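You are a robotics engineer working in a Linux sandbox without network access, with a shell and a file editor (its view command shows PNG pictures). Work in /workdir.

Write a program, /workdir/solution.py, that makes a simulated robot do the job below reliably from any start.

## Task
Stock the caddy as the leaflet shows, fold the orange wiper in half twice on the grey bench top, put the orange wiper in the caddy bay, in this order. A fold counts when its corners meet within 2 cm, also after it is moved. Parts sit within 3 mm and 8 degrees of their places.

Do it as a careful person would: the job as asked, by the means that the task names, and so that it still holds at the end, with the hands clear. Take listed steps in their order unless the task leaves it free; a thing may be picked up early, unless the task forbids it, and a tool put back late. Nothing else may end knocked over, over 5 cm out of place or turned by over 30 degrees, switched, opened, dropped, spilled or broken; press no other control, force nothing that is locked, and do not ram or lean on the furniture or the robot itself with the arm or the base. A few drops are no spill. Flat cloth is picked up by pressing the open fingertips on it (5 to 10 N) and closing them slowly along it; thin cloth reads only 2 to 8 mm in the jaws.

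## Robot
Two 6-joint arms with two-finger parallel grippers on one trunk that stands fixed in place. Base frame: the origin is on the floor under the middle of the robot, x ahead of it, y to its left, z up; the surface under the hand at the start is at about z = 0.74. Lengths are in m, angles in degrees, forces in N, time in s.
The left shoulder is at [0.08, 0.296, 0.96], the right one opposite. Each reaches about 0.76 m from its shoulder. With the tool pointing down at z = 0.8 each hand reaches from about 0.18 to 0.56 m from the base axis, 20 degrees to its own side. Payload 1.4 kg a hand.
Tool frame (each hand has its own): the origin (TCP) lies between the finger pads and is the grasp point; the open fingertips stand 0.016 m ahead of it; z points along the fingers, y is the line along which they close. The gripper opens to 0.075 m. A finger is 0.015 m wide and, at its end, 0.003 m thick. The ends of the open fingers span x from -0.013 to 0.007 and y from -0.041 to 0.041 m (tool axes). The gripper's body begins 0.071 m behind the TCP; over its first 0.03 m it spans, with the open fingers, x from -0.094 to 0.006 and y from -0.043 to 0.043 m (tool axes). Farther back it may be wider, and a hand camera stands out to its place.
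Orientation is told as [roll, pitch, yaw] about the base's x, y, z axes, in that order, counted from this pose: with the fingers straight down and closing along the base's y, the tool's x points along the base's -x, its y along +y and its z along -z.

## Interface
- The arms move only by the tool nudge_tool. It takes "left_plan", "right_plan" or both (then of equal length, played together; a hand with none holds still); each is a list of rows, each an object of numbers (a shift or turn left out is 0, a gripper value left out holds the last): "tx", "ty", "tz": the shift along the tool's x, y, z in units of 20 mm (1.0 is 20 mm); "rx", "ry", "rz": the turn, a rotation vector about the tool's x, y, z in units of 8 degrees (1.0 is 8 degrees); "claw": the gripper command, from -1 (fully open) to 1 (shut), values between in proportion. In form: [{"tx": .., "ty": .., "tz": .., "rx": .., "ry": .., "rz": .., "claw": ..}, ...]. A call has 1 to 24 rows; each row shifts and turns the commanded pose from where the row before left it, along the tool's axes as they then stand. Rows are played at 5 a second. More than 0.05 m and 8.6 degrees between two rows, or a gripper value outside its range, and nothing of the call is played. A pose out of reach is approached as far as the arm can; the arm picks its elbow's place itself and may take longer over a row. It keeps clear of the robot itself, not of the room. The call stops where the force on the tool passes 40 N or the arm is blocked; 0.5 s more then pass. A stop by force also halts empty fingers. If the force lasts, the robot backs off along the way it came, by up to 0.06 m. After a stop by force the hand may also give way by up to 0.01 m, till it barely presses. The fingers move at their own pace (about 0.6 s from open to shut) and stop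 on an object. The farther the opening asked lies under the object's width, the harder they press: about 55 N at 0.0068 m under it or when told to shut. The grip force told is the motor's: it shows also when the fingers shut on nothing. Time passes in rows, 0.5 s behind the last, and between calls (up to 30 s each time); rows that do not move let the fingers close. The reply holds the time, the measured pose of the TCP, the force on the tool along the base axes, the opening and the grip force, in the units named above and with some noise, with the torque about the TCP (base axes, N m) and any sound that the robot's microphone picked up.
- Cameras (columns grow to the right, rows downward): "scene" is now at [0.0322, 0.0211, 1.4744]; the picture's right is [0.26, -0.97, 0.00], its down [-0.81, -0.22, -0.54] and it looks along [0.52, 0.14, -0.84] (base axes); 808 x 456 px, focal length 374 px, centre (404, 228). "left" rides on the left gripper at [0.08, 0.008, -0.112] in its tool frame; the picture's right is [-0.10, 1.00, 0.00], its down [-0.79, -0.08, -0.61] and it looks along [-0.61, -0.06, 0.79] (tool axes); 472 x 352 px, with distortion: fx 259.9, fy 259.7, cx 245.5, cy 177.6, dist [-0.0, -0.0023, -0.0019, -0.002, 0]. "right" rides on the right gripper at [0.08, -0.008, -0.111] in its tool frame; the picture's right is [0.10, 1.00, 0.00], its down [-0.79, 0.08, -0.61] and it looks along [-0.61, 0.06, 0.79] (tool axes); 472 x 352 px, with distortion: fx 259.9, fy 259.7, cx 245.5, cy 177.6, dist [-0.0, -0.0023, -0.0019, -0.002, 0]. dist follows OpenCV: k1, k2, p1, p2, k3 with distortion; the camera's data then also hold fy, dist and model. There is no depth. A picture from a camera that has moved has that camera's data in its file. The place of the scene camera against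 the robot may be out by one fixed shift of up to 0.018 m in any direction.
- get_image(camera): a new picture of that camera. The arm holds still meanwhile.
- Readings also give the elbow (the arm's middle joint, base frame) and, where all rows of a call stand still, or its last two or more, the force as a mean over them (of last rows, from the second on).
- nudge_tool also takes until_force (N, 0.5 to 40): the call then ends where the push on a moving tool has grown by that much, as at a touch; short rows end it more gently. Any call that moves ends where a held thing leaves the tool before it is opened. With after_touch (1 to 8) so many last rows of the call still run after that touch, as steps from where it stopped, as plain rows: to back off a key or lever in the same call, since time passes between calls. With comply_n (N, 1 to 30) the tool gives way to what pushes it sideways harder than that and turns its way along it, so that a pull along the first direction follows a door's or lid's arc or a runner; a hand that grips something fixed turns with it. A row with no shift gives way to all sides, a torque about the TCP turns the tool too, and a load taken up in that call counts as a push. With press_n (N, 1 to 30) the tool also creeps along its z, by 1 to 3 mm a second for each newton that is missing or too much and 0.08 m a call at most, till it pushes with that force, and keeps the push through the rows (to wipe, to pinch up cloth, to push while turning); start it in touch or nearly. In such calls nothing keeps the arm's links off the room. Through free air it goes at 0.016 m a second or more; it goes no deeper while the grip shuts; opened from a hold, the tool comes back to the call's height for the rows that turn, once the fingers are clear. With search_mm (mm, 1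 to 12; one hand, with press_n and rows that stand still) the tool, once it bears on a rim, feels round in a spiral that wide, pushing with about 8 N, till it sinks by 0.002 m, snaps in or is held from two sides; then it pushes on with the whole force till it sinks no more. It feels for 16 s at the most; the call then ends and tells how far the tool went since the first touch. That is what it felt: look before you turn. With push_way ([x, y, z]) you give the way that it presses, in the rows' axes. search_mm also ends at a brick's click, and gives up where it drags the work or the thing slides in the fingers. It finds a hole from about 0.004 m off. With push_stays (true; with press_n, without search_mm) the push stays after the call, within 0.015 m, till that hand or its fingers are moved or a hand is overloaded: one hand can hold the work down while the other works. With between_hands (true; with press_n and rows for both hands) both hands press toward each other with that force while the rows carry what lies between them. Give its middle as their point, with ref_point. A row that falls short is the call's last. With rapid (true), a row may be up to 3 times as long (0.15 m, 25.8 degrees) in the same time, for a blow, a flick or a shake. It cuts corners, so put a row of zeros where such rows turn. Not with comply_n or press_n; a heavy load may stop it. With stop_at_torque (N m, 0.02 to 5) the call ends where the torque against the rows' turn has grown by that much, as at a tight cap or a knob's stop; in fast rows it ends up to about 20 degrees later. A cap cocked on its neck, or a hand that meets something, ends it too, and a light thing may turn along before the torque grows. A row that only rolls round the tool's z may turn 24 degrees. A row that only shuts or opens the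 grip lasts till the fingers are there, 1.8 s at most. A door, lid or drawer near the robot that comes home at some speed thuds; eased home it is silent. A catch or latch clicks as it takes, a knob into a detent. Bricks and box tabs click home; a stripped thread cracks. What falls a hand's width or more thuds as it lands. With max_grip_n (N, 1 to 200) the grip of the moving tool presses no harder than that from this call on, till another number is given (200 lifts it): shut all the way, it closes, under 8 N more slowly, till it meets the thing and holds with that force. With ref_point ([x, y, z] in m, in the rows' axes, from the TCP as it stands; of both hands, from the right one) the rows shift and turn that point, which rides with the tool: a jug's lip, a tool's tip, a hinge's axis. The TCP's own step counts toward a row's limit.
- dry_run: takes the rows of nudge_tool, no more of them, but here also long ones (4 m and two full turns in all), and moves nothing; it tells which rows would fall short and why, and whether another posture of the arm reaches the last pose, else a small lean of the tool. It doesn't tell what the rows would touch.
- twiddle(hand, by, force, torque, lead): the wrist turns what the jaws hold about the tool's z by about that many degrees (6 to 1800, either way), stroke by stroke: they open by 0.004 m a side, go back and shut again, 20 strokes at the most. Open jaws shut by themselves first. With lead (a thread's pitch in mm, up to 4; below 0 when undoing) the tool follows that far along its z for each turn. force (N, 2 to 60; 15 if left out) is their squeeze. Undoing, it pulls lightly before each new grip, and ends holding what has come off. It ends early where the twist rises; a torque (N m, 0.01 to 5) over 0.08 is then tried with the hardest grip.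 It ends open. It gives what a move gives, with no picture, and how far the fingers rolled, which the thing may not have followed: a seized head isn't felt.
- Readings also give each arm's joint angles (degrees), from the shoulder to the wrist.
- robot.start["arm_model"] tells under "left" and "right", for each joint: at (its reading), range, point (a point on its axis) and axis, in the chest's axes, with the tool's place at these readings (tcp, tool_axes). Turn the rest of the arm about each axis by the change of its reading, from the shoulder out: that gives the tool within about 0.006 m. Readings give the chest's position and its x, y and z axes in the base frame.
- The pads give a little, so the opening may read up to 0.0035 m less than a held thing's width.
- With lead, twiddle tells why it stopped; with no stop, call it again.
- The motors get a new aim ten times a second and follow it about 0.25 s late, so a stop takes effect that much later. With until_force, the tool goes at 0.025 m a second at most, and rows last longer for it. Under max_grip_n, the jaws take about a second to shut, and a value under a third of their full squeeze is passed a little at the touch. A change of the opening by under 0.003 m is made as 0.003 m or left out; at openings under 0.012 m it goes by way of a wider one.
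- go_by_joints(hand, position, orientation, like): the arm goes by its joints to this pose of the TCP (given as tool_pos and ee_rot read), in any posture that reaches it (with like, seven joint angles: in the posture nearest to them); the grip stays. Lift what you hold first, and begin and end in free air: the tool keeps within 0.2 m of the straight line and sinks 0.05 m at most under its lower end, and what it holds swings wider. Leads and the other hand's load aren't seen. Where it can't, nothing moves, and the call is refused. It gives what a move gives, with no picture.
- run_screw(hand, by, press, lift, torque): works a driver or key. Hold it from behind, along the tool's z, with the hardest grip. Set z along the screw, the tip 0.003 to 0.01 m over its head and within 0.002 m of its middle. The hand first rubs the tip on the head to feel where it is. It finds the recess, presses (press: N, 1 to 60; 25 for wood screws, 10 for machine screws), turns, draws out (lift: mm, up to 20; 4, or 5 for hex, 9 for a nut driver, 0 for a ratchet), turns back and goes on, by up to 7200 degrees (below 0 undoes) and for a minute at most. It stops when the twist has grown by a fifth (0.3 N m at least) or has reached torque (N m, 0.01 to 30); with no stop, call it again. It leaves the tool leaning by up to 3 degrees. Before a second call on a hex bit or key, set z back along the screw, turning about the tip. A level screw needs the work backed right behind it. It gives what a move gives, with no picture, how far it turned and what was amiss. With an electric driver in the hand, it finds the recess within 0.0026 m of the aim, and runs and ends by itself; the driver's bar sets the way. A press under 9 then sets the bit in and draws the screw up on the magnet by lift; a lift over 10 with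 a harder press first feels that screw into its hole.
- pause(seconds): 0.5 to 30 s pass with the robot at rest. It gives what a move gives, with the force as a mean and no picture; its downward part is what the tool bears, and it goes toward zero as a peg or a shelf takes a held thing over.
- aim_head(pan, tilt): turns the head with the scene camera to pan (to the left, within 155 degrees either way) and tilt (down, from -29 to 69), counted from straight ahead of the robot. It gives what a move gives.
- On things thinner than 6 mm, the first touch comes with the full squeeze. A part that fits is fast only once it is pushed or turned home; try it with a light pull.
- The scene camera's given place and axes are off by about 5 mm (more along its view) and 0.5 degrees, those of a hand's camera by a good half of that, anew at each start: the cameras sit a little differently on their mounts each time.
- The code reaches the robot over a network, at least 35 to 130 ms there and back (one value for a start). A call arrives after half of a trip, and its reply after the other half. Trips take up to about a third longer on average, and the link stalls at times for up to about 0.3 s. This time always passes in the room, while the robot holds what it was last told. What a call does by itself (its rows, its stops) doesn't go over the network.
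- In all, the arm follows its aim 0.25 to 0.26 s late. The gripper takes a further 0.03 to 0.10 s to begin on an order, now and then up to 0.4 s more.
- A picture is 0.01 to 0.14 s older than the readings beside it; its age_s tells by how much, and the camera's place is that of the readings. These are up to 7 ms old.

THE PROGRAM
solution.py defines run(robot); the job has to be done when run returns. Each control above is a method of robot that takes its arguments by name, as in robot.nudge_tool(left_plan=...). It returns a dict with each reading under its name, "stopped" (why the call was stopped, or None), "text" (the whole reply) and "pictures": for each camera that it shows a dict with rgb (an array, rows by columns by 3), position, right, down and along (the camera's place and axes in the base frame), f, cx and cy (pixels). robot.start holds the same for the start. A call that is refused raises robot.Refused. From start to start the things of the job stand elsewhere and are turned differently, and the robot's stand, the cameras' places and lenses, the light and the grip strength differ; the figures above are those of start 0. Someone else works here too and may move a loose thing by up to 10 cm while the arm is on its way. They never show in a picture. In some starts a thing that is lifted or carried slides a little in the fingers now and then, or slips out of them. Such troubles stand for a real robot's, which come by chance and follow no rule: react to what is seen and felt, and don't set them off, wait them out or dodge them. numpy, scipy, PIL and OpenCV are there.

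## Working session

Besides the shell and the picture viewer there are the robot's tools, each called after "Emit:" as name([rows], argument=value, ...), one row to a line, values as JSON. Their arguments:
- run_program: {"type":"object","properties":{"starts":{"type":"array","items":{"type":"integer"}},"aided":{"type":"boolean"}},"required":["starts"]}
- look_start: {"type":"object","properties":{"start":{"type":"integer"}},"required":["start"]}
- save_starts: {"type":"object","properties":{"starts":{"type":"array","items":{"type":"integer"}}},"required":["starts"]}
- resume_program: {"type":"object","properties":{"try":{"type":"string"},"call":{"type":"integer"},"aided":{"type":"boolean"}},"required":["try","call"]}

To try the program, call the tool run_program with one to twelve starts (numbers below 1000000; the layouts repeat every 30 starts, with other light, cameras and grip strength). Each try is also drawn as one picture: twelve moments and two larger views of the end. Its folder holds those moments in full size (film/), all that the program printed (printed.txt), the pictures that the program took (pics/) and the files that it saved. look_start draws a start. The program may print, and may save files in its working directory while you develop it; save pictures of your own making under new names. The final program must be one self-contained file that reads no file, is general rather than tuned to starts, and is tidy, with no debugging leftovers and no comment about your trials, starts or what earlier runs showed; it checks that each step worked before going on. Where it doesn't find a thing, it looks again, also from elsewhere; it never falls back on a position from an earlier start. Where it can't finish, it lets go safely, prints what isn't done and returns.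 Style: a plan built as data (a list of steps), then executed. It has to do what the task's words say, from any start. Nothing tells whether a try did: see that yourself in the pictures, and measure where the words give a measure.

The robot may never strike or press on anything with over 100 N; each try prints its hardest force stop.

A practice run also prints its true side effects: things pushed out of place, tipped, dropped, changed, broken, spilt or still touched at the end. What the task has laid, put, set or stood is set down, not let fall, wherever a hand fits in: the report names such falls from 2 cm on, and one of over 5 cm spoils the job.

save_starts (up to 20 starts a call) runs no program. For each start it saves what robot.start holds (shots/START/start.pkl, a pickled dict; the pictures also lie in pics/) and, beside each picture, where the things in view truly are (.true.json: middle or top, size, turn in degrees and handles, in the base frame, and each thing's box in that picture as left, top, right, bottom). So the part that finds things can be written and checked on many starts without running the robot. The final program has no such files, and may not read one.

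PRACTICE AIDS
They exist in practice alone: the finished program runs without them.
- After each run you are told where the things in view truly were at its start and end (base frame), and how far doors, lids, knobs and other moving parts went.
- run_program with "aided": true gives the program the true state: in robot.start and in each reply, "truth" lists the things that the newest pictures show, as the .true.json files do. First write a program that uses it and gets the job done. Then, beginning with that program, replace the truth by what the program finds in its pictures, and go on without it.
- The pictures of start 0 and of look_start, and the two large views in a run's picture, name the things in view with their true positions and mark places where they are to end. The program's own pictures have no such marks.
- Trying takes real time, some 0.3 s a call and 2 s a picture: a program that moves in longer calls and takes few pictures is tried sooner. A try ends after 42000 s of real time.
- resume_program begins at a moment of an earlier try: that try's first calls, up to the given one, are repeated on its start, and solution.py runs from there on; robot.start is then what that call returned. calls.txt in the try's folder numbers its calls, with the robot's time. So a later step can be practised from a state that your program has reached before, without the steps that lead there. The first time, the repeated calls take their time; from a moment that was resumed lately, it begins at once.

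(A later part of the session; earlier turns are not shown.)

```bash
cd /workdir/dev; python3 cy.py 215 | cut -c1-170; python3 f7.py 215 | cut -c1-220 | head -60
```

```text
== 1 c118 v28 a88
   fold1 + v34 L (-8,-4,-1) R (2,17,1)
   iron1 - v45 L (-13,-11,-1) R (3,3,2) P39 l (-1,-1)(0,0)=1 r (-8,-11)(-7,-12)=14 P43 l (-2,-1)(13,11)=20 r (-4,0)(-4,-1)=4 P46 l (-3,-3)(13,11)=21 r (-5,1)(-4,-0)=5
== 1 c468 v130 a84
   fold1 + v136 L (-5,-6,-2) R (-30,-12,0) P48 l (-3,-2)(13,11)=20 r (-4,-0)(-4,-0)=4
   iron1 - v149 L (-12,-2,-8) R (-47,-3,0) P141 l (-23,-26)(-3,6)=38 r (-1,2)(0,0)=2 P145 l (-14,-22)(7,11)=39 r (-1,2)(0,0)=2 P150 l (-17,-21)(-2,3)=29 r (-1,1)(0,0)=1
== 10 c172 v47 a84
   fold1 + v53 L (-22,17,0) R (-36,8,1)
   iron1 + v60 L (-27,14,0) R (-37,11,0) P58 l (-2,-1)(0,0)=2 r (-1,1)(0,0)=1 P61 l (0,0)(1,1)=1 r (0,0)(1,-1)=2
   fold2 + v69 (-41,16,-1) (-54,-6,5) (-25,27,14) =55
   iron2 - v82 (-45,11,0) (-61,-26,6) (-52,-15,13) =67 P76 r (-27,-28)(-26,-29)=39 P79 r (-17,-14)(-16,-15)=22 P83 r (-12,-9)(-12,-10)=15
== 10 c583 v156 a84
   fold1 + v163 L (-38,34,4) R (-38,5,-1)
   iron1 + v170 L (-36,35,0) R (-38,6,0) P168 l (0,0)(1,1)=1 r (-1,2)(0,0)=2 P171 l (0,0)(1,1)=1 r (0,0)(1,-1)=2
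   fold2 - v179 L (-14,-183,7) R (-41,12,0)
== 12 c391 v102 a90
   fold1 + v108 L (1,-12,5) R (5,4,19)
   iron1 + v115 L (-3,-7,1) R (5,3,18) P113 l (-0,4)(-0,4)=4 r (-11,-0)(-10,-1)=11 P116 l (-0,3)(1,4)=4 r (-11,1)(-10,-0)=11
   fold2 + v124 (2,1,3) (-12,12,17) (-12,17,18) =28
   iron2 + v128 (1,-2,2) (-15,6,14) (-19,10,16) =27 P127 r (-3,6)(8,-8)=18 P129 r (-4,6)(8,-8)=18
   stow - v133 (1,-2,2) (-18,4,14) (-46,26,10) =55
== 14 c200 v57 a87
   fold1 + v63 L (0,3,2) R (-3,8,13)
   iron1 + v70 L (3,4,2) R (-3,7,9) P68 l (-5,-5)(0,0)=7 r (-1,-4)(-0,-5)=5 P71 l (-4,-5)(0,0)=6 r (-0,-4)(1,-5)=5
   fold2 - v70 L (3,4,2) R (-3,7,9)
   fold2 - v76 L (-9,8,-4) R (-3,8,9) P77 l (-1,-1)(0,0)=1 r (-1,-4)(-0,-5)=5
   fold2 + v92 (-4,2,3) (13,32,18) (13,41,8) =44 P84 l (-10,-2)(-8,1)=10 r (-1,-5)(0,-6)=6
   iron2 - v100 (-4,2,1) (-39,-48,9) (-40,-34,14) =62 P99 r (-0,-7)(0,-8)=8 P101 r (-3,-3)(0,-15)=15
== 14 c472 v132 a88
   fold1 + v138 L (-3,-5,0) R (4,2,17)
   iron1 + v145 L (-3,-4,-1) R (3,-2,17) P143 l (-4,-4)(0,0)=5 r (-3,-2)(-2,-2)=3 P146 l (-4,-5)(0,0)=6 r (-4,-1)(8,-6)=12
   fold2 + v154 (1,0,13) (-6,0,18) (3,12,26) =29
   iron2 + v165 (-3,-3,8) (-4,-7,12) (2,-8,14) =16 P161 r (-28,12)(-23,3)=30 P164 r (-8,2)(-6,0)=8 P166 r (-8,1)(-7,0)=8
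   stow + v170 (-1,-1,13) (-2,-4,17) (-5,10,14) =18
   bay - v170 (-1,-1,13) (-2,-4,17) (-5,10,14) =18 P173 l (3,-13)(5,-15)=16
   bay - v174 (-3,-3,9) (-2,-7,13) (-7,7,8) =16 P177 l (1,-11)(3,-13)=13
   bay + v182 (-2,-5,6) (0,-9,9) (-5,2,9) =13 P181 l (2,-10)(4,-11)=12 P183 l (1,-9)(3,-10)=11
== 17 c82 v20 a92
   fold1 + v26 L (-31,26,12) R (-5,-2,2)
   iron1 + v33 L (-30,27,11) R (-6,0,2) P31 l (-5,-7)(0,0)=9 r (-1,2)(0,0)=2 P34 l (-6,-9)(2,1)=12 r (-1,1)(0,0)=1
   fold2 - v33 L (-30,27,11) R (-6,0,2)
   fold2 - v39 L (-29,25,15) R (-6,2,-1) P40 l (-5,-6)(2,1)=11 r (-1,1)(0,0)=1
== 17 c462 v131 a84
   fold1 + v137 L (-42,26,-9) R (-23,29,7) P46 l (-7,-11)(5,4)=19 r (-1,1)(7,-4)=9 P48 l (-6,-9)(2,1)=13 r (-1,1)(7,-4)=9
   iron1 - v150 L (-39,31,-9) R (-33,35,11) P142 l (0,0)(1,1)=2 r (-20,29)(1,-1)=37 P146 l (0,0)(1,1)=1 r (-19,34)(3,-2)=42 P151 l (0,0)(0,0)=0 r (-21,36)(0,0)=42
== 20 c232 v58 a86
   fold1 + v64 L (-4,-8,11) R (3,-1,2)
   iron1 + v71 L (-5,-4,8) R (-2,0,2) P69 l (0,0)(2,4)=4 r (0,0)(0,0)=0 P72 l (-2,-2)(2,3)=6 r (0,0)(0,0)=0
   fold2 + v80 (-3,1,0) (-1,1,8) (-4,16,11) =20
   iron2 + v87 (-3,0,1) (-3,-1,7) (-11,7,11) =17 P83 r (6,-15)(7,-16)=17 P86 r (-6,8)(0,0)=10 P88 r (-6,8)(0,0)=10
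   stow + v92 (0,1,3) (8,21,8) (0,24,9) =26
   bay + v101 (2,3,2) (6,12,6) (3,7,8) =15 P95 l (-7,-15)(-5,-17)=17 P98 l (-7,-13)(-6,-13)=15 P102 l (-4,-5)(-4,-5)=7
== 25 c395 v108 a93
   fold1 + v114 L (3,-2,6) R (-17,-12,6)
   iron1 + v121 L (-2,-2,2) R (-15,-11,6) P119 l (-2,-2)(0,0)=3 r (-1,1)(0,0)=1 P122 l (-1,-1)(2,1)=4 r (-1,1)(0,0)=1
   fold2 + v130 (-16,-13,3) (-18,-15,15) (-12,4,22) =28
   iron2 + v138 (-17,-12,3) (-20,-16,10) (-10,-17,10) =27 P137 r (-10,1)(-9,0)=10 P139 r (-8,1)(-7,0)=8
   stow - v143 (-10,-36,-2) (6,-47,-2) (3,-67,-2) =67
== 26 c168 v44 a90
   fold1 + v50 L (-5,14,0) R (-38,25,-3)
   iron1 + v61 L (-7,16,0) R (-38,18,-4) P55 l (0,0)(0,0)=0 r (-1,2)(40,-24)=49 P59 l (0,0)(0,0)=0 r (-1,1)(0,0)=1 P62 l (0,0)(0,0)=0 r (-1,2)(0,0)=2
   fold2 - v70 L (23,-184,23) R (-41,21,-4)
== 26 c407 v115 a86
   fold1 + v121 L (-49,26,1) R (-5,-6,-6)
   iron1 + v128 L (-51,27,-2) R (-6,-6,-3) P126 l (-1,-1)(1,1)=2 r (-1,1)(0,0)=1 P129 l (0,0)(0,0)=0 r (-1,1)(0,0)=1
   fold2 - v128 L (-51,27,-2) R (-6,-6,-3)
   fold2 + v143 (-12,10,-4) (-11,-16,4) (18,24,2) =49 P135 l (-1,-2)(0,0)=3 r (-1,1)(0,0)=1
   iron2 + v156 (-9,6,-3) (-4,-30,-3) (-3,-7,2) =36 P150 r (-27,-24)(-27,-24)=36 P153 r (2,-22)(3,-22)=23 P157 r (-10,-10)(-9,-11)=14
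   stow + v161 (-6,7,-1) (4,-33,-1) (6,-4,3) =41
   bay - v161 (-6,7,-1) (4,-33,-1) (6,-4,3) =41 P164 l (-12,-12)(-11,-13)=17
   bay - v165 (-4,6,-2) (5,-36,-1) (11,-7,-1) =43 P168 l (-8,-13)(-7,-13)=15
   bay - v169 (-4,4,-1) (5,-38,-1) (13,-10,1) =43 P172 l (-9,-9)(-8,-10)=13
== 29 c94 v23 a93
   fold1 + v29 L (-4,-3,2) R (-2,-1,1)
   iron1 + v36 L (-4,-4,1) R (-3,2,0) P34 l (-1,-2)(4,3)=7 r (-2,1)(0,0)=3 P37 l (0,0)(4,3)=5 r (-2,1)(2,-1)=4
   fold2 - v36 L (-4,-4,1) R (-3,2,0)
   fold2 - v42 L (-4,2,1) R (-3,4,0) P43 l (0,0)(1,2)=2 r (-2,1)(2,-3)=6
   fold2 - v48 L (0,5,0) R (-3,6,0) P49 l (-0,1)(1,2)=2 r (-4,6)(0,0)=7
== 29 c453 v129 a85
   fold1 + v135 L (-54,-14,-7) R (-5,-16,3) P55 l (-5,-6)(1,2)=10 r (-2,-1)(1,-6)=6
   iron1 + v142 L (-54,-10,-7) R (-6,-17,6) P140 l (-3,-8)(0,0)=9 r (-2,1)(0,0)=3 P143 l (-3,-5)(0,0)=5 r (-2,1)(2,-1)=3
   fold2 - v151 (-12,-7,5) (3,-19,15) (-16,185,7) =205
== 3 c402 v105 a88
   fold1 + v111 L (-3,-2,3) R (-4,-4,7)
   iron1 + v118 L (-3,-3,1) R (-4,-5,6) P116 l (-2,-3)(1,1)=5 r (0,0)(0,0)=0 P119 l (-4,-5)(0,0)=6 r (0,0)(0,0)=0
   fold2 + v127 (-5,-5,1) (-9,-24,12) (-3,-9,23) =28
   iron2 + v138 (-5,-9,-1) (-4,-35,7) (-9,-23,6) =36 P134 r (-0,-15)(1,-16)=16 P137 r (0,-9)(1,-10)=10 P139 r (-1,1)(5,-10)=12
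   stow + v143 (-5,-5,1) (0,-18,6) (-5,-1,13) =19
   bay + v150 (1,-14,0) (7,-30,2) (4,-19,5) =31 P146 l (1,-12)(2,-13)=14 P149 l (2,-9)(3,-10)=10 P151 l (-0,-8)(2,-10)=10
== 7 c410 v110 a91
   fold1 + v116 L (-36,-13,0) R (-31,-46,0)
   iron1 + v127 L (-48,-11,0) R (-47,-39,1) P121 l (-1,-1)(45,49)=68 r (0,0)(0,0)=0 P125 l (-1,-1)(0,0)=1 r (0,0)(2,-1)=2 P128 l (0,0)(0,0)=0 r (-1,1)(0,0)=1
   fold2 - v136 L (24,-214,15) R (-48,-39,0)
== 7 c577 v159 a90
   fold1 + v165 L (0,0,10) R (15,19,29)
   iron1 + v172 L (-9,-4,8) R (4,2,20) P170 l (-1,-1)(0,0)=2 r (-11,0)(-11,-1)=11 P173 l (-3,-6)(0,0)=7 r (-11,-1)(-11,-1)=11
   fold2 - v172 L (-9,-4,8) R (4,2,20)
   fold2 - v178 L (-11,-11,24) R (3,4,20) P179 l (-8,-4)(-0,7)=13 r (-11,-3)(-11,-3)=12
1 28 u pinch L 145 134 R 145 144 drop L 121 127 R 126 133 dy -9 17 o 0.0023 0.002 hd 13 -2 hem -1 L (-8,-4,-1) R (2,17,1)
1 130 u pinch L 139 141 R 119 114 drop L 124 134 R 121 99 dy -5 -13 o 0.002 0.0023 hd 15 16 hem 20 L (-5,-6,-2) R (-30,-12,0)
10 47 d pinch L 97 131 R 117 140 drop L 130 110 R 143 119 dy 26 10 o 0.002 0.002 hd 3 3 hem 4 L (-22,17,0) R (-36,8,1)
10 156 u pinch L 147 104 R 155 112 drop L 124 105 R 148 117 dy 39 11 o 0.0 0.006 hd 16 1 hem -1 L (-38,34,4) R (-38,5,-1)
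12 102 u pinch L 141 146 R 144 129 drop L 131 133 R 127 132 dy -10 2 o 0.0023 0.0023 hd 9 10 hem 9 L (1,-12,5) R (5,4,19)
14 57 d pinch L 131 142 R 132 142 drop L 137 137 R 133 133 dy 8 4 o 0.0022 0.0022 hd 1 1 hem 1 L (0,3,2) R (-3,8,13)
14 132 u pinch L 144 130 R 142 142 drop L 132 135 R 127 133 dy -2 1 o 0.0022 0.0022 hd 9 10 hem 10 L (-3,-5,0) R (4,2,17)
17 20 u pinch L 142 114 R 149 143 drop L 127 119 R 135 133 dy 15 -7 o 0.0022 0.0022 hd 13 -2 hem -3 L (-31,26,12) R (-5,-2,2)
17 131 d pinch L 94 129 R 114 130 drop L 120 98 R 128 108 dy 25 26 o 0.0022 0.0022 hd -13 -14 hem -14 L (-42,26,-9) R (-23,29,7)
20 58 d pinch L 131 149 R 121 145 drop L 132 132 R 128 132 dy -6 -3 o 0.0022 0.0022 hd -5 -5 hem -6 L (-4,-8,11) R (3,-1,2)
25 108 d pinch L 120 136 R 148 130 drop L 132 131 R 128 121 dy -2 -13 o 0.0022 0.0022 hd 2 2 hem 2 L (3,-2,6) R (-17,-12,6)
26 44 u pinch L 144 136 R 140 144 drop L 124 132 R 119 111 dy 12 21 o 0.0021 0.0018 hd 14 -1 hem 0 L (-5,14,0) R (-38,25,-3)
26 115 d pinch L 143 121 R 94 144 drop L 131 105 R 121 128 dy 26 -3 o 0.0018 0.0021 hd 5 5 hem 9 L (-49,26,1) R (-5,-6,-6)
29 23 u pinch L 147 141 R 149 150 drop L 136 135 R 134 135 dy 2 1 o 0.0019 0.0022 hd 7 7 hem 7 L (-4,-3,2) R (-2,-1,1)
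29 129 d pinch L 121 127 R 122 144 drop L 135 90 R 132 129 dy 5 -15 o 0.0022 0.0022 hd -3 -4 hem 0 L (-54,-14,-7) R (-5,-16,3)
3 105 u pinch L 145 147 R 142 93 drop L 137 136 R 130 128 dy -1 -7 o 0.002 0.002 hd 4 4 hem 5 L (-3,-2,3) R (-4,-4,7)
7 110 d pinch L 129 144 R 123 121 drop L 148 122 R 133 109 dy -10 -45 o 0.0011 0.0021 hd -3 -3 hem -8 L (-36,-13,0) R (-31,-46,0)
7 159 u pinch L 137 105 R 125 146 drop L 129 133 R 115 131 dy 0 24 o 0.0021 0.0021 hd -6 -6 hem -4 L (0,0,10) R (15,19,29)
```

```bash
cd /workdir/dev; grep -a -n "chosen\|TROUBLE\|RESULT" ../runs/215_start14/log.txt | tail -18 | cut -c1-150; grep -n "BAY_" src/30_deck.py src/40_room.py src/25_things.py | head; cat > bz.py <<'EOF'
import sys,glob,pickle,numpy as np
from lib import *
import lib; lib.dbg=lambda *a:None
for f in [f for run in sys.argv[1:] for f in sorted(glob.glob(f'../runs/{run}_start*/*plies*.pkl'))]:
    d=pickle.load(open(f,'rb')); R=f.rsplit('/',1)[0]
    if d['tag'] in('iron2','bay') and d['all'] is not None and min(d['views'].values())==d['scene']+1:
        h=Hem(d['hem']); c=d['all']; rel=np.round(1e3*(c-h.corners['right'])@h.ways('right').T).astype(int); s=''
        if d['tag']=='bay':
            cal=pickle.load(open(glob.glob(R+'/*cal.pkl')[0],'rb')); T=np.linalg.inv(cal['caddy'])
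            s=[np.round(1e3*(carry(T,p)-BAY_MIDDLE)[:2]) for p in d['hem'].values()]
        print(R[8:].replace('_start',':'),d['scene'],round(1e3*h.length),rel[:2,1].max(),s)
EOF
python3 bz.py 211 215 | sort -k3 -n
```

```text
439:[2235s c590 t1040.5] RESULT iron2 True
440:[2235s c590 t1040.5] chosen 0.0 [(3, 0, array([ 0.3721, -0.2719]))]
454:[2283s c606 t1067.1] RESULT stow True
455:[2284s c606 t1067.1] chosen 13.3 [(-86, 40, array([ 0.3656, -0.0133]))]
458:[2308s c613 t1080.6] chosen 5.9 [(4, -10, array([0.3474, 0.0046]))]
461:[2335s c620 t1094.3] chosen 4.3 [(4, -5, array([ 0.3413, -0.0089]))]
464:[2336s c622 t1095.9] TROUBLE bay the hands cannot take the wiper where it lies
466:[2342s c625 t1105.9] RESULT bay False
472:[2343s c626 t1105.9] chosen 16.1 [(-87, 40, array([ 0.3646, -0.0169]))]
475:[2366s c633 t1120.4] chosen 13.4 [(3, -15, array([0.3467, 0.0013]))]
479:[2387s c640 t1134.6] chosen 10.3 [(3, -10, array([ 0.3404, -0.012 ]))]
482:[2389s c642 t1136.0] TROUBLE bay the hands cannot take the wiper where it lies
484:[2392s c644 t1141.5] RESULT bay False
490:[2393s c645 t1141.5] chosen 16.2 [(-87, 40, array([ 0.3651, -0.0169]))]
493:[2424s c652 t1156.1] chosen 13.2 [(3, -15, array([0.3471, 0.0013]))]
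497:[2453s c658 t1169.4] chosen 10.4 [(3, -10, array([ 0.3408, -0.0121]))]
505:[2458s c662 t1175.3] chosen 13.5 [(3, -15, array([ 0.3418, -0.0134]))]
512:[2461s c664 t1180.2] RESULT bay True
src/30_deck.py:52:    pixels = view.project(BENCH_CHART.points(BAY_Z))
src/30_deck.py:59:    guess = np.r_[middle - BAY_MIDDLE[0] * level(heading)[:2], heading]
src/40_room.py:68:        in_bay, on_caddy = (np.abs(local - BAY_MIDDLE[:2]) < BAY_HALF).all(-1), (np.abs(local) < CADDY_HALF).all(-1)
src/40_room.py:69:        return np.select([in_bay, on_caddy], [BAY_Z, DECK_Z], BENCH_Z)
src/40_room.py:75:        bay = box_distance(local - BAY_MIDDLE, (-BAY_HALF, -BAY_HALF, 0), (BAY_HALF, BAY_HALF, 2))
src/25_things.py:4:BAY_Z, DECK_Z, RIM_Z = BENCH_Z + 0.004, BENCH_Z + 0.023, BENCH_Z + 0.024
src/25_things.py:5:BAY_MIDDLE, BAY_HALF = np.array([-0.05, 0.0, 0.0]), 0.096
src/25_things.py:62:        return Part(self, at_height(carry(caddy, self.socket), BAY_Z), seated=True)
211:22 85 143 21 
211:9 62 143 65 
215:20 101 145 2 [array([-75.,  55.]), array([-52., -88.])]
215:14 165 146 15 
211:11 155 147 62 
215:20 87 147 6 
215:25 138 149 19 
215:12 128 150 7 
211:2 114 151 26 
211:5 190 151 50 
215:26 156 151 39 
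211:6 66 152 15 [array([-66.,  72.]), array([-64., -80.])]
211:8 95 152 25 
215:14 182 153 10 [array([-71.,  56.]), array([-63., -97.])]
211:2 122 154 20 [array([-79.,  55.]), array([-57., -97.])]
211:6 120 154 16 [array([-74.,  81.]), array([-63., -72.])]
211:8 103 156 14 [array([-77.,  72.]), array([-71., -84.])]
211:8 167 158 37 
211:10 50 159 18 [array([-77.,  79.]), array([-73., -79.])]
215:3 138 160 38 
211:6 58 161 37 
215:10 82 161 47 
215:3 150 161 28 [array([-86.,  76.]), array([-59., -83.])]
211:5 54 162 40 
211:6 112 163 36 
211:2 65 164 61 
211:10 42 166 35 
215:14 100 171 63 
```

```bash
cd /workdir/dev; cat > e.py <<'EOF'
from ed import *
sub(F,"TO_MIDDLE = {0: 0.142, 180: 0.152}","TO_MIDDLE = {0: 0.145, 180: 0.151}")
sub(F,'''    return bool(room.trailed is not None and outline.area > 0.885 * WIPER_SIDE**2 and middle_line(room, outline))
''','''    is_open = outline.area > 0.905 * WIPER_SIDE**2 and max(map(outline.gap_to, Hem.near(outline, 0).corners.values())) < 0.012
    return bool(is_open and room.trailed is not None and middle_line(room, outline))
''')
sub(W,'''    def inward_at(self, tip):''','''    def gap_to(self, point):
        return np.linalg.norm(self.points - point, axis=1).min()

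    def inward_at(self, tip):''')
sub(W,'''(np.array(lengths) + 8) / 1000,
                                  np.linalg.norm(self.points - point, axis=1).min(), index))''','''(np.array(lengths) + 8) / 1000, self.gap_to(point), index))''')
sub(H,'''the most with one ply, with two and with any cloth.
EMPTY, THINNEST, ONE_PLY, TWO_PLIES, THICKEST = 0.0002, 0.0008, 0.0031, 0.0062, 0.018''','''the most with one ply and with any cloth.
EMPTY, THINNEST, ONE_PLY, THICKEST = 0.0002, 0.0008, 0.0031, 0.018''')
sub(F,'''if rig.arms["right"].opening > TWO_PLIES or stays_behind''','''if stays_behind''')
sub(F,'''did not catch both plies cleanly''','''did not catch both plies''')
sub(F,'''def slip_off(rig, hand, opening):
    """Open a hand with its lower finger at rest, and draw it back, out from under the edge that it held."""''','''def slip_off(rig, hand, play):
    """Open a hand by some play with its lower finger at rest, and draw it back, out from under the edge that it held."""''')
sub(F,'''rig.shift({hand: opening / 2 * across * np.sign(across[2])}, jaws={hand: opening}, rest=2)''','''rig.shift({hand: play / 2 * across * np.sign(across[2])}, jaws={hand: rig.arms[hand].opening + play}, rest=2)''')
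sub(F,'slip_off(rig, "right", 0.035)','slip_off(rig, "right", 0.03)')
sub(F,'slip_off(rig, "right", 0.016)','slip_off(rig, "right", PLAY)')
sub(F,'END_GAP, CREEP = 0.03, 0.007','END_GAP, CREEP, PLAY = 0.03, 0.007, 0.014')
sub(F,'''jaws={"right": 0.016}, rest=2)''','''jaws={"right": rig.arms["right"].opening + PLAY}, rest=2)''')
sub(F,'''([(0.072, 0.067)], (-50, -25, 10)),
            ([(0.048, 0.042), (0.035, 0.026), (0.03, 0.014)], (-60, 0, 0))]''','''([(0.076, 0.067)], (-50, -25, 10)),
            ([(0.054, 0.042), (0.041, 0.026), (0.036, 0.014)], (-60, 0, 0))]''')
between(F,'def reopen(','def side_edge(','')
sub(S,'''    elif not goes and lies_halved(rig, room, outline, 0.045):
        goes.append("reopen")
        reopen(rig, room, outline)
''','')
sub(F,'def turn_over(rig, room, near, holds, sighted=True):','def turn_over(rig, room, near, holds):')
sub(F,'take_hem(rig, room, near, holds, sighted)','take_hem(rig, room, near, holds)')
sub(F,'''def corner_pleats(hem, corner, inset=0.01):
    """Pleats along a hem that take the top ply alone, at an inset from one of its corners."""
    inward, way = hem.ways(corner)
    place = hem.corners[corner] + 0.009 * inward + (inset + CORNER_OPENING / 2) * way
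    return [Pinch(place, way, CORNER_OPENING, way * CORNER_OPENING / 2, inward, weight=6.0)]
''','''def corner_stands(hem, corner):
    """Where a hand stands to have one of a hem's corners in view."""
    inward, way = hem.ways(corner)
    return [Pinch(hem.corners[corner] + 0.009 * inward + 0.028 * way, way, 0.036, 0.018 * way, inward)]
''')
sub(F,'corner_pleats(hem, corner)','corner_stands(hem, corner)')
sub(F,'CORNER_OPENING, STROKE = 0.036, 0.066','STROKE = 0.066')
sub(F,'''                draw_up(rig, room, hand, top, ways, shortfalls)
                drawn = True
''','''                with suppress(Trouble):
                    draw_up(rig, room, hand, top, ways, shortfalls)
                    drawn = True
''')
sub(F,'''def quarters_match(rig, room, outline):
    return corners_meet(rig, room, outline, 0.019) and lies_stacked(rig, room, outline, 0.025) and not outline.has_flap
''','''def overhangs(room, outline):
    """Whether the stack is so wide that its upper plies must reach beyond the lower ones and hide their corners."""
    top = top_outline(room, outline)
    dbg('ST widths', [round(1e3 * Hem.near(top, heading).length) for heading in (180, 0)])  #dbg
    return max(Hem.near(top, heading).length for heading in (0, 180)) > HALF_SIDE + 0.009


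def quarters_match(rig, room, outline):
    is_neat = lies_stacked(rig, room, outline, 0.025) and not outline.has_flap and not overhangs(room, outline)
    return corners_meet(rig, room, outline, 0.019) and is_neat
''')
EOF
python3 e.py && python3 build.py && python3 - <<'EOF'
import sys; sys.path.insert(0,'/workdir/dev')
import glob,pickle,numpy as np
from lib import *
import lib; lib.dbg=lambda *a:None
for r,n in (('215_start20',101),('215_start20',87),('215_start14',165),('215_start14',182),('211_start8',95),('211_start8',103),('211_start2',122),('215_start26',156),('211_start6',66),('215_start3',150)):
    z=(BAY_Z if n in(101,182,103,122,66,150) else BENCH_Z)+0.003
    o=Outline(load_view(glob.glob(f'/workdir/runs/{r}/v{n:03d}_*.pkl')[0]),z=z); print(r,n,[round(1e3*Hem.near(o,h).length) for h in(180,0,90,-90)])
EOF
```

```text
215_start20 101 [143, 142, 143, 144]
215_start20 87 [147, 147, 149, 158]
215_start14 165 [146, 146, 145, 142]
215_start14 182 [153, 146, 140, 143]
211_start8 95 [151, 148, 147, 147]
211_start8 103 [156, 143, 144, 144]
211_start2 122 [153, 145, 141, 149]
215_start26 156 [151, 162, 156, 143]
211_start6 66 [152, 143, 146, 160]
215_start3 150 [161, 146, 147, 145]
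```

```bash
cd /workdir/dev; python3 go.py 215 | cut -c1-260; python3 fb.py 215 | awk '{print $1,$2,$3,$4,$5,$6,$8}' | sort | paste - - | cut -c1-140
```

```text
215:1 u88! F1+ I1- r56 u81 t79 t78 d80 d65 t52 u84! F1+ I1-
215:10 u38 u85 t74 d84! F1+ I1+ F2+ I2- u72 t58 u41 u84! F1+ I1+ F2-
215:12 u38 u90! F1+ I1+ F2+ I2+ Sw- f32 u68
215:14 u84 d86 d76 t78 d87! F1+ I1+ F2- F2- F2+ I2- u88! F1+ I1+ F2+ I2+ Sw+ By- By- By+
215:17 u92! F1+ I1+ F2- F2- r52 uX uX u68 t74 t84 t61 d84! F1+ I1- r47
215:18 uX uX uX uX fX uX uX uX uX fX uX uX uX uX fX uX uX uX uX fX uX uX uX uX fX uX uX uX uX fX
215:20 u36 u81 d86! F1+ I1+ F2+ I2+ Sw+ By+ f34 u76 d74 d63 t51 u87
215:25 u91 t76 d93! F1+ I1+ F2+ I2+ Sw- f20 u76
215:26 u42 u90! F1+ I1+ F2- u81 t67 d86! F1+ I1+ F2- F2+ I2+ Sw+ By- By- By-
215:29 u93! F1+ I1+ F2- F2- F2- r47 u69 t62 t76 d84 d77 u74 d85! F1+ I1+ F2- uX
215:3 u43 u88! F1+ I1+ F2+ I2+ Sw+ By+ fX f38 uX
215:7 u78 t75 d91! F1+ I1+ F2- u90! F1+ I1+ F2- F2-
unfold 59 t 114 ok 10 ok&.87 8 .87 9 trouble 28
fold1 18 t 38 ok 18 ok&.87 0 .87 0 trouble 0
iron1 18 t 52 ok 15 ok&.87 0 .87 0 trouble 0
reopen 4 t 40 ok 0 ok&.87 0 .87 0 trouble 0
turnover 15 t 35 ok 0 ok&.87 0 .87 0 trouble 0
drawback 16 t 41 ok 8 ok&.87 3 .87 3 trouble 0
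fold2 22 t 33 ok 8 ok&.87 0 .87 0 trouble 0
iron2 8 t 70 ok 6 ok&.87 0 .87 0 trouble 0
stow 6 t 28 ok 4 ok&.87 0 .87 0 trouble 0
fetch 11 t 26 ok 0 ok&.87 0 .87 0 trouble 7
bay 8 t 41 ok 3 ok&.87 0 .87 0 trouble 0
215:10:156 l u a0.890 far14 nr4 (-36,35)	215:10:156 r u a0.890 far1 nr0 (-38,6)
215:10:47 l d a0.886 far14 nr11 (-27,14)	215:10:47 r d a0.886 far4 nr15 (-37,11)
215:12:102 l u a0.947 far5 nr11 (-3,-7)	215:12:102 r u a0.947 far6 nr11 (5,3)
215:14:132 l u a0.928 far3 nr6 (-3,-4)	215:14:132 r u a0.928 far4 nr12 (3,-2)
215:14:57 l d a0.922 far15 nr3 (3,4)	215:14:57 r d a0.922 far5 nr7 (-3,7)
215:17:131 l d a0.887 far18 nr6 (-39,31)	215:17:131 r d a0.887 far9 nr29 (-33,35)
215:17:20 l u a0.966 far2 nr13 (-30,27)	215:17:20 r u a0.966 far4 nr7 (-6,0)
215:1:130 l u a0.887 far2 nr12 (-12,-2)	215:1:130 r u a0.887 far19 nr20 (-47,-3)
215:1:28 l u a0.925 far3 nr9 (-13,-11)	215:1:28 r u a0.925 far6 nr9 (3,3)
215:20:58 l d a0.913 far4 nr8 (-5,-4)	215:20:58 r d a0.913 far1 nr5 (-2,0)
215:25:108 l d a0.982 far5 nr10 (-2,-2)	215:25:108 r d a0.982 far16 nr7 (-15,-11)
215:26:115 l d a0.911 far21 nr6 (-51,27)	215:26:115 r d a0.911 far7 nr0 (-6,-6)
215:26:44 l u a0.950 far2 nr7 (-7,16)	215:26:44 r u a0.950 far2 nr15 (-38,18)
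215:29:129 l d a0.894 far14 nr11 (-54,-10)	215:29:129 r d a0.894 far5 nr5 (-6,-17)
215:29:23 l u a0.978 far1 nr6 (-4,-4)	215:29:23 r u a0.978 far5 nr8 (-3,2)
215:3:105 l u a0.930 far6 nr6 (-3,-3)	215:3:105 r u a0.930 far4 nr12 (-4,-5)
215:7:110 l d a0.961 far4 nr5 (-48,-11)	215:7:110 r d a0.961 far20 nr10 (-47,-39)
215:7:159 l u a0.947 far1 nr11 (-9,-4)	215:7:159 r u a0.947 far3 nr28 (4,2)
```

```bash
cd /workdir; ls dev | tr '\n' ' ' | cut -c1-1500
```

```text
B.sh D.sh E.sh FF.sh L.sh PP.sh RR.sh S.sh SS.sh T.sh V.sh X.py X2.sh a1.py a10.py a11.py a12.py a13.py a14.py a2.py a20.pkl a20.py a21.py a3.py a4.py a5.py a6.py a7.py a8.py a9.py al.py an1.py an2.py build.py bz.py c1.py c10.py c11.py c12.py c12lib.py c13.py c14.py c14lib.py c15.py c16.py c17.py c18.py c19.py c2.py c20.py c21.py c22.py c23.py c24.py c25.py c26.py c27.py c28.py c29.py c3.py c30.py c31.py c32.py c33.py c34.py c35.py c36.py c37.py c38.py c39.py c4.py c40.py c41.py c42.py c43.py c43lib.py c44.py c45t.py c46t.py c47t.py c48t.py c49.py c5.py c50t.py c51t.py c52.py c53.py c54.py c6.py c7.py c8.py c8lib.py c9.py cal.pkl calcache.pkl cat136.pkl chk.py cr.py crop.py cu.py cur.py cy.py cyc.py d1.py d2.py dbg.py de.py e.py e1.py e10.py e11.py e12.py e13.py e14.py e15.py e16.py e17.py e18.py e19.py e2.py e20.py e20lib.py e3.py e4.py e5.py e6.py e7.py e8.py e9.py ed.py empty.py explore.py f1.py f2.py f3.py f4.py f5.py f6.py f7.py fa.pkl fa.py fa2.py fa3.py fa4.py fb.py feat0.pkl feat1.pkl fit1.py fit2.py fit3.py fit4.py fit5.py fl.pkl fl.py fl2.py full.py g1.py g2.py g3.py geo0.py go.py hand0.py heaps.py held136.pkl hist.py hist2.py hist3.py hyp0.pkl hyp1.pkl idx.py index.pkl jaw.py k1.py k2.py k3.py k4.py k5.py keepD.pkl kin.py lib.py lib_old.py loop.py mix.py mm.py mock.py mont.py mv.py none.py old_62.py old_62b.py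 old_62e.py old_64e.py old_64f.py old_64g.py old_64h.py old_66.py old_66_folding.py old_66b.py old_66c.py old_66d.py old_66e.py old_66f.py old_66g.py old_66h.
```

```bash
cd /workdir/dev; cat tv.py | head -20; for n in 1 14 17 29; do echo -n "215_$n:"; grep -a "# spread" ../runs/215_start$n/log.txt | awk '{print $NF}' | uniq | tr '\n' ','; echo; done
```

```text
import sys,re,glob,numpy as np,cv2
from lib import *
import lib; lib.dbg=lambda *a:None
cols,half,px=int(sys.argv[1]),float(sys.argv[2]),int(sys.argv[3]); ims=[]
for a in sys.argv[4:]:
    R,ns=a.split(':'); R=R.replace('_','_start')
    for n in ns.split(','):
        v=load_view(glob.glob(f'../runs/{R}/v{int(n):03d}_*.pkl')[0]); o=Outline(v,z=BENCH_Z+0.005)
        ch=Chart(o.middle[:2]-half,o.middle[:2]+half,2*half/px); im=np.clip(v.sample(v.project(ch.points(BENCH_Z+0.005)))*1.1,0,255).astype(np.uint8)[::-1,::-1,::-1].copy(); im=cv2.resize(im,(px,px))
        cv2.putText(im,R[9:]+':'+n,(2,12),0,0.45,(0,0,0)); ims.append(im)
while len(ims)%cols: ims.append(ims[0]*0)
cv2.imwrite('../view/v.png',np.vstack([np.hstack(ims[i:i+cols]) for i in range(0,len(ims),cols)]))
215_1:0,],0.2035,28,0.283],0.4025,53,0.183],0.2598,81,0.261],0.3716,87,0.198],0.3378,93,0.194],0.3671,101,0.217],0.3859,109,0.154],0.359,115,0.155],0.341,130,0.232],0.3661,
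215_14:0,0.092],0.2017,26,0.274],0.4073,34,0.289],0.4117,42,0.292],0.3843,49,0.293],0.3392,57,0.284],0.3982,132,],0.3992,
215_17:0,0.121],0.2207,20,0.293],0.3841,53,0.217],0.2618,66,0.285],0.3418,86,0.284],0.336,105,0.251],0.3532,111,0.189],0.3357,117,0.182],0.3671,123,0.136],0.3082,131,0.249],0.3644,158,0.071],0.2712,
215_29:0,0.098],0.2066,23,0.293],0.4086,54,0.286],0.292,60,0.201],0.2863,75,0.277],0.3591,81,0.251],0.2697,87,0.269],0.3555,95,0.285],0.3883,103,0.286],0.3713,121,0.291],0.3561,129,],0.3835,
```

```bash
cd /workdir/dev; python3 tv.py 6 0.2 200 215_1:81,87,93,101,109,115 215_14:26,34,42,49,57,132 215_17:105,111,117,123,131,20 215_29:75,81,87,95,103,129
```

```text
(no output)
```

View /workdir/view/v.png

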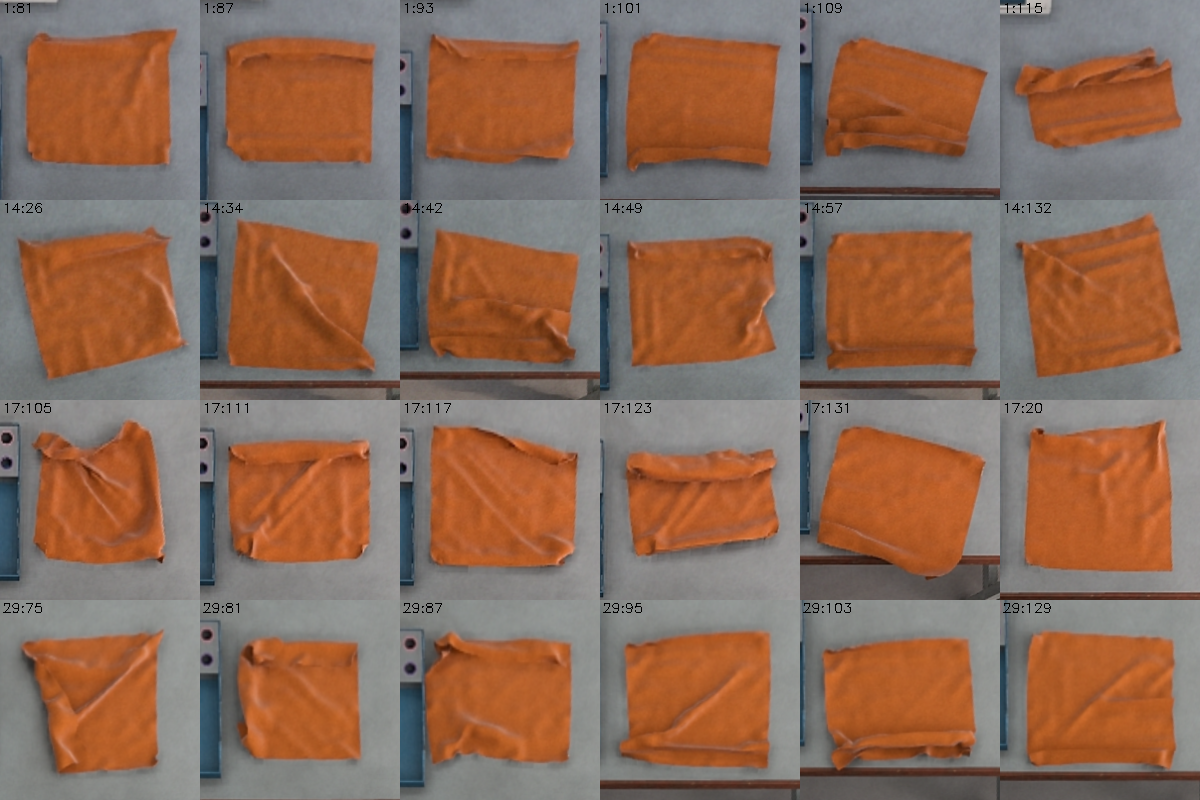

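```bash
cd /workdir/dev; ls -lt old_64*.py src_bak*/64* | awk '{print $6,$7,$8,$9}'; for f in old_64e.py old_64f.py old_64g.py old_64h.py; do echo "== $f"; grep -n "^def \|take_tips(" $f | cut -c1-150 | tr '\n' ';' | cut -c1-900; echo; done; sed -n '/^def spread_wiper/,$p' old_64e.py | head -30; grep -n "def follow" -A32 src/40_room.py | head -60
```

```text
Jan 3 22:57 src_bak215/64_spreading.py
Jan 3 22:09 src_bak213/64_spreading.py
Jan 3 21:47 src_bak211/64_spreading.py
Jan 3 15:40 src_bak201/64_spreading.py
Jan 3 14:50 src_bak197/64_spreading.py
Jan 3 11:51 src_bak196/64_spreading.py
Jan 3 11:18 src_bak193/64_spreading.py
Jan 3 05:32 src_bak168/64_spreading.py
Jan 2 21:51 old_64h.py
Jan 2 02:40 old_64g.py
Jan 1 22:51 old_64f.py
Jan 1 22:13 old_64e.py
== old_64e.py
9:def working_corner(room):;14:def pleats_near(room, outline, tip, hem=None):;28:def gathers_near(room, outline, tip):;41:def take_tips(rig, room, outline, wanted, pinches_near):;65:def take_one_ply(rig, room, hand, heading, choices):;70:            take_tips(rig, room, outline, {hand: outline.farthest(heading)}, pinches_near);79:def draw_along(rig, room, ends, axes, way, length, drag=0.0):;88:def lay_out(rig, room, holds, way, length, drag):;95:def unfold(rig, room, heading):;121:def tip_cost(room, corner):;126:def hem_cost(room, outline, left, right):;137:def smooth(rig, room, outline, left, right):;139:    holds = take_tips(rig, room, outline, {"left": left, "right": right}, partial(pleats_near, hem=right - left));147:def lies_flat(outline):;158:def hem_to_smooth(room, outline):;169:def spread_wiper(rig, room, outline, attempt):;

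== old_64f.py
9:def working_corner(room):;14:def pleats_near(room, outline, tip, hem=None):;28:def gathers_near(room, outline, tip):;42:def take_tips(rig, room, outline, wanted, pinches_near):;66:def take_one_ply(rig, room, hand, heading, choices):;71:            take_tips(rig, room, outline, {hand: outline.farthest(heading)}, pinches_near);80:def draw_along(rig, room, ends, axes, way, length, drag=0.0):;89:def lay_out(rig, room, holds, way, length, drag):;96:def unfold(rig, room, heading):;122:def tip_cost(room, corner):;127:def hem_cost(room, outline, left, right):;138:def smooth(rig, room, outline, left, right):;140:    holds = take_tips(rig, room, outline, {"left": left, "right": right}, partial(pleats_near, hem=right - left));148:def hem_to_smooth(room, outline):;159:def fetch_back(rig, room, outline):;171:def spread_wiper(rig, room, outline, attempt):;

== old_64g.py
11:def working_corner(room):;16:def pleats_near(room, outline, tip, hem=None, inset=0.011):;30:def gathers_near(room, outline, tip):;44:def take_tips(rig, room, outline, wanted, pinches_near):;68:def take_one_ply(rig, room, hand, heading, choices):;73:            take_tips(rig, room, outline, {hand: outline.farthest(heading)}, pinches_near);82:def draw_along(rig, room, ends, axes, way, length, drag=0.0, **options):;95:def lay_away(rig, room, span):;103:def unfold(rig, room, heading):;127:def tip_cost(room, corner):;132:def hem_cost(room, outline, left, right):;143:def hem_to_smooth(room, outline):;154:def fetch_back(rig, room, outline):;166:def spread_wiper(rig, room, outline, attempt):;175:        take_tips(rig, room, outline, dict(zip(SIDE, hem)), partial(pleats_near, hem=hem[1] - hem[0]));

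== old_64h.py
10:def working_corner(room):;15:def pleats_near(room, outline, tip, hem=None, inset=0.011):;29:def gathers_near(room, outline, tip):;43:def take_tips(rig, room, outline, wanted, pinches_near):;68:def take_one_ply(rig, room, hand, heading, choices):;73:            twists = take_tips(rig, room, outline, {hand: outline.farthest(heading)}, pinches_near);82:def track_to(end, heading, length, way):;86:def stretch(rig):;96:def lay_out(rig, room, twists, end, heading, length):;116:def lay_hem(rig, room, twists, heading):;123:def unfold(rig, room, heading):;146:def tip_cost(room, corner):;151:def rate_hem(room, outline, left, right):;161:def hem_to_smooth(room, outline):;172:def fetch_back(rig, room, outline):;184:def spread_wiper(rig, room, outline):;198:        twists = take_tips(rig, room, outline, {"left": left, "right": right}, partial(pleats_near, hem=right - left));

def spread_wiper(rig, room, outline, attempt):
    """One go at getting the cloth flat, by the means that its outline and the goes so far suggest."""
    hem = hem_to_smooth(room, outline)
    if hem and attempt % 6 < 5:
        smooth(rig, room, outline, *hem)
    else:
        best = min(outline.corners, key=lambda corner: tip_cost(room, corner), default=None)
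        unfold(rig, room, heading_of(best.point - outline.middle) if attempt and best else -125)
142:def follow(rig, room, wishes, free_end=True, stiffness=(1, 1, 1), **options):
143-    """Take hands through wished poses; where the robot refuses a posture, go on with a wider berth."""
144-    for berth in (0.0, 0.015, 0.03):
145-        tracks = plan_tracks(rig, room, wishes, options.get("jaws", {}), free_end, berth, stiffness)
146-        stopped = rig.move(tracks, **options)
147-        if stopped != "out of reach":
148-            break
149-        done = np.argmin(sum(cdist([tip_of(pose) for pose in way], [tip_of(rig.arms[hand].pose)])
150-                             for hand, way in wishes.items()))
151-        wishes = {hand: way[done:] for hand, way in wishes.items()}
152-    if stopped or max(gap(rig.arms[hand].pose, track[-1])[0] for hand, track in tracks.items()) > 0.045:
153-        raise Trouble(f"a move was cut short ({stopped or 'out of reach'})")
154-
155-
156-def heading_for(hand, pose):
157-    """The tool's heading if it were stood upright, counted from the way that its arm points."""
158-    x, z = pose[:3, 0], pose[:3, 2]
159-    radial = heading_of(pose[:3, 3] - arm_root(hand))
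160-    return radial + wrapped(heading_of(-x - x[2] / (1 - z[2]) * (z - UP)) - radial)
161-
162-
163-def turning(hand, start, end, share):
164-    """Axes part of the way between two poses, going round by the side that the wrist allows."""
165-    first, last = heading_for(hand, start), heading_for(hand, end)
166-    untwisted = blend(start @ turn_about_z(first), end @ turn_about_z(last), share)
167-    return (untwisted @ turn_about_z(-first - share * (last - first)))[:3, :3]
168-
169-
170-def tip_in(axes):
171-    """The point between the fingertips' rear edges, at the height of their lowest point, from the TCP."""
172-    return axes @ (FINGER_END + [0.007, 0, 0]) - UP * 0.015 * np.maximum(axes[..., 2:, 0], 0)
173-
174-
```

```bash
cd /workdir/dev; cat > sp1.py <<'EOF'
def layout_of(robot):
    return _CAL.get(start_sig(robot),{}).get('start')
def relay(rig,room,outline,kind):
    pn=gathers_near if kind[0]=='g' else partial(pleats_near,inset=0.02 if kind[1]=='A' else 0.011)
    twists=take_tips(rig,room,outline,{hand:outline.farthest(180-45*side) for hand,side in SIDE.items()},pn)
    _D.grips=[round(1e3*a.opening,1) for a in rig.arms.values()]
    if kind[1]=='A': lay_out(rig,room,twists,working_corner(room)+[0.29,-0.02,0.02],0,0.255)
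    else: lay_out(rig,room,twists,working_corner(room)+[0.02,-0.02,0.015],180,0.245)
    _D.span=round(1e3*span_of(rig))
    let_go(rig,room)
    room.trailed=180 if kind[1]=='A' else 0
def run(robot):
    n=layout_of(robot); until=ARGS
    rig,caddy=dev_setup(robot); room=dev_room(caddy,rig.arms); _D.tag='spread'
    kinds=['gA','gB','pA','pB','gB','gA','pB','pA']; k=n; low=2
    o=look_over(rig,room)
    while _D.time<until:
        a0=o.area/WIPER_SIDE**2; t0=_D.time; _D.grips=_D.span=None; room.trailed=None; v0=o.view.n
        if low>=2:
            if _D.time>until-170: break
            kind='un'; best=min(o.corners,key=lambda corner: tip_cost(room,corner),default=None)
            r=attempt(lambda rig,room: unfold(rig,room,heading_of(best.point-o.middle) if _D.time>30 and best else -125),rig,room); low=0
        else:
            kind=kinds[k%8]; k+=1; r=attempt(lambda rig,room: relay(rig,room,o,kind),rig,room)
        if isinstance(r,Trouble): attempt(let_go,rig,room)
        o=look_over(rig,room); a=o.area/WIPER_SIDE**2; low=low+1 if a<0.6 else 0
        if a<0.47: low=2
        fl=[round(1e3*hem_flaw(o,h,HALF_SIDE+0.02)) for h in (Hem.near(o),Hem({hand:Hem.near(o,0).corners[other(hand)] for hand in SIDE},mirrored=True))]
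        dbg('GO',kind,f'v{v0}>{o.view.n} a {a0:.2f} {a:.3f}','gaps',[round(1e3*o.gap_to(c)) for h in (0,180) for c in Hem.near(o,h).corners.values()],'flaws',fl,'flat',attempt(lambda rig,room: lies_flat(rig,room,o),rig,room),'grips',_D.grips,'span',_D.span,'t',round(_D.time-t0),r or '')
EOF
./B.sh sp1.py 520 25 none.py; tail -3 ../solution.py | cut -c1-100
```

```text
    try: _run(Rec(robot))
    except Exception:
        import traceback; dbg(traceback.format_exc()[-900:])
```

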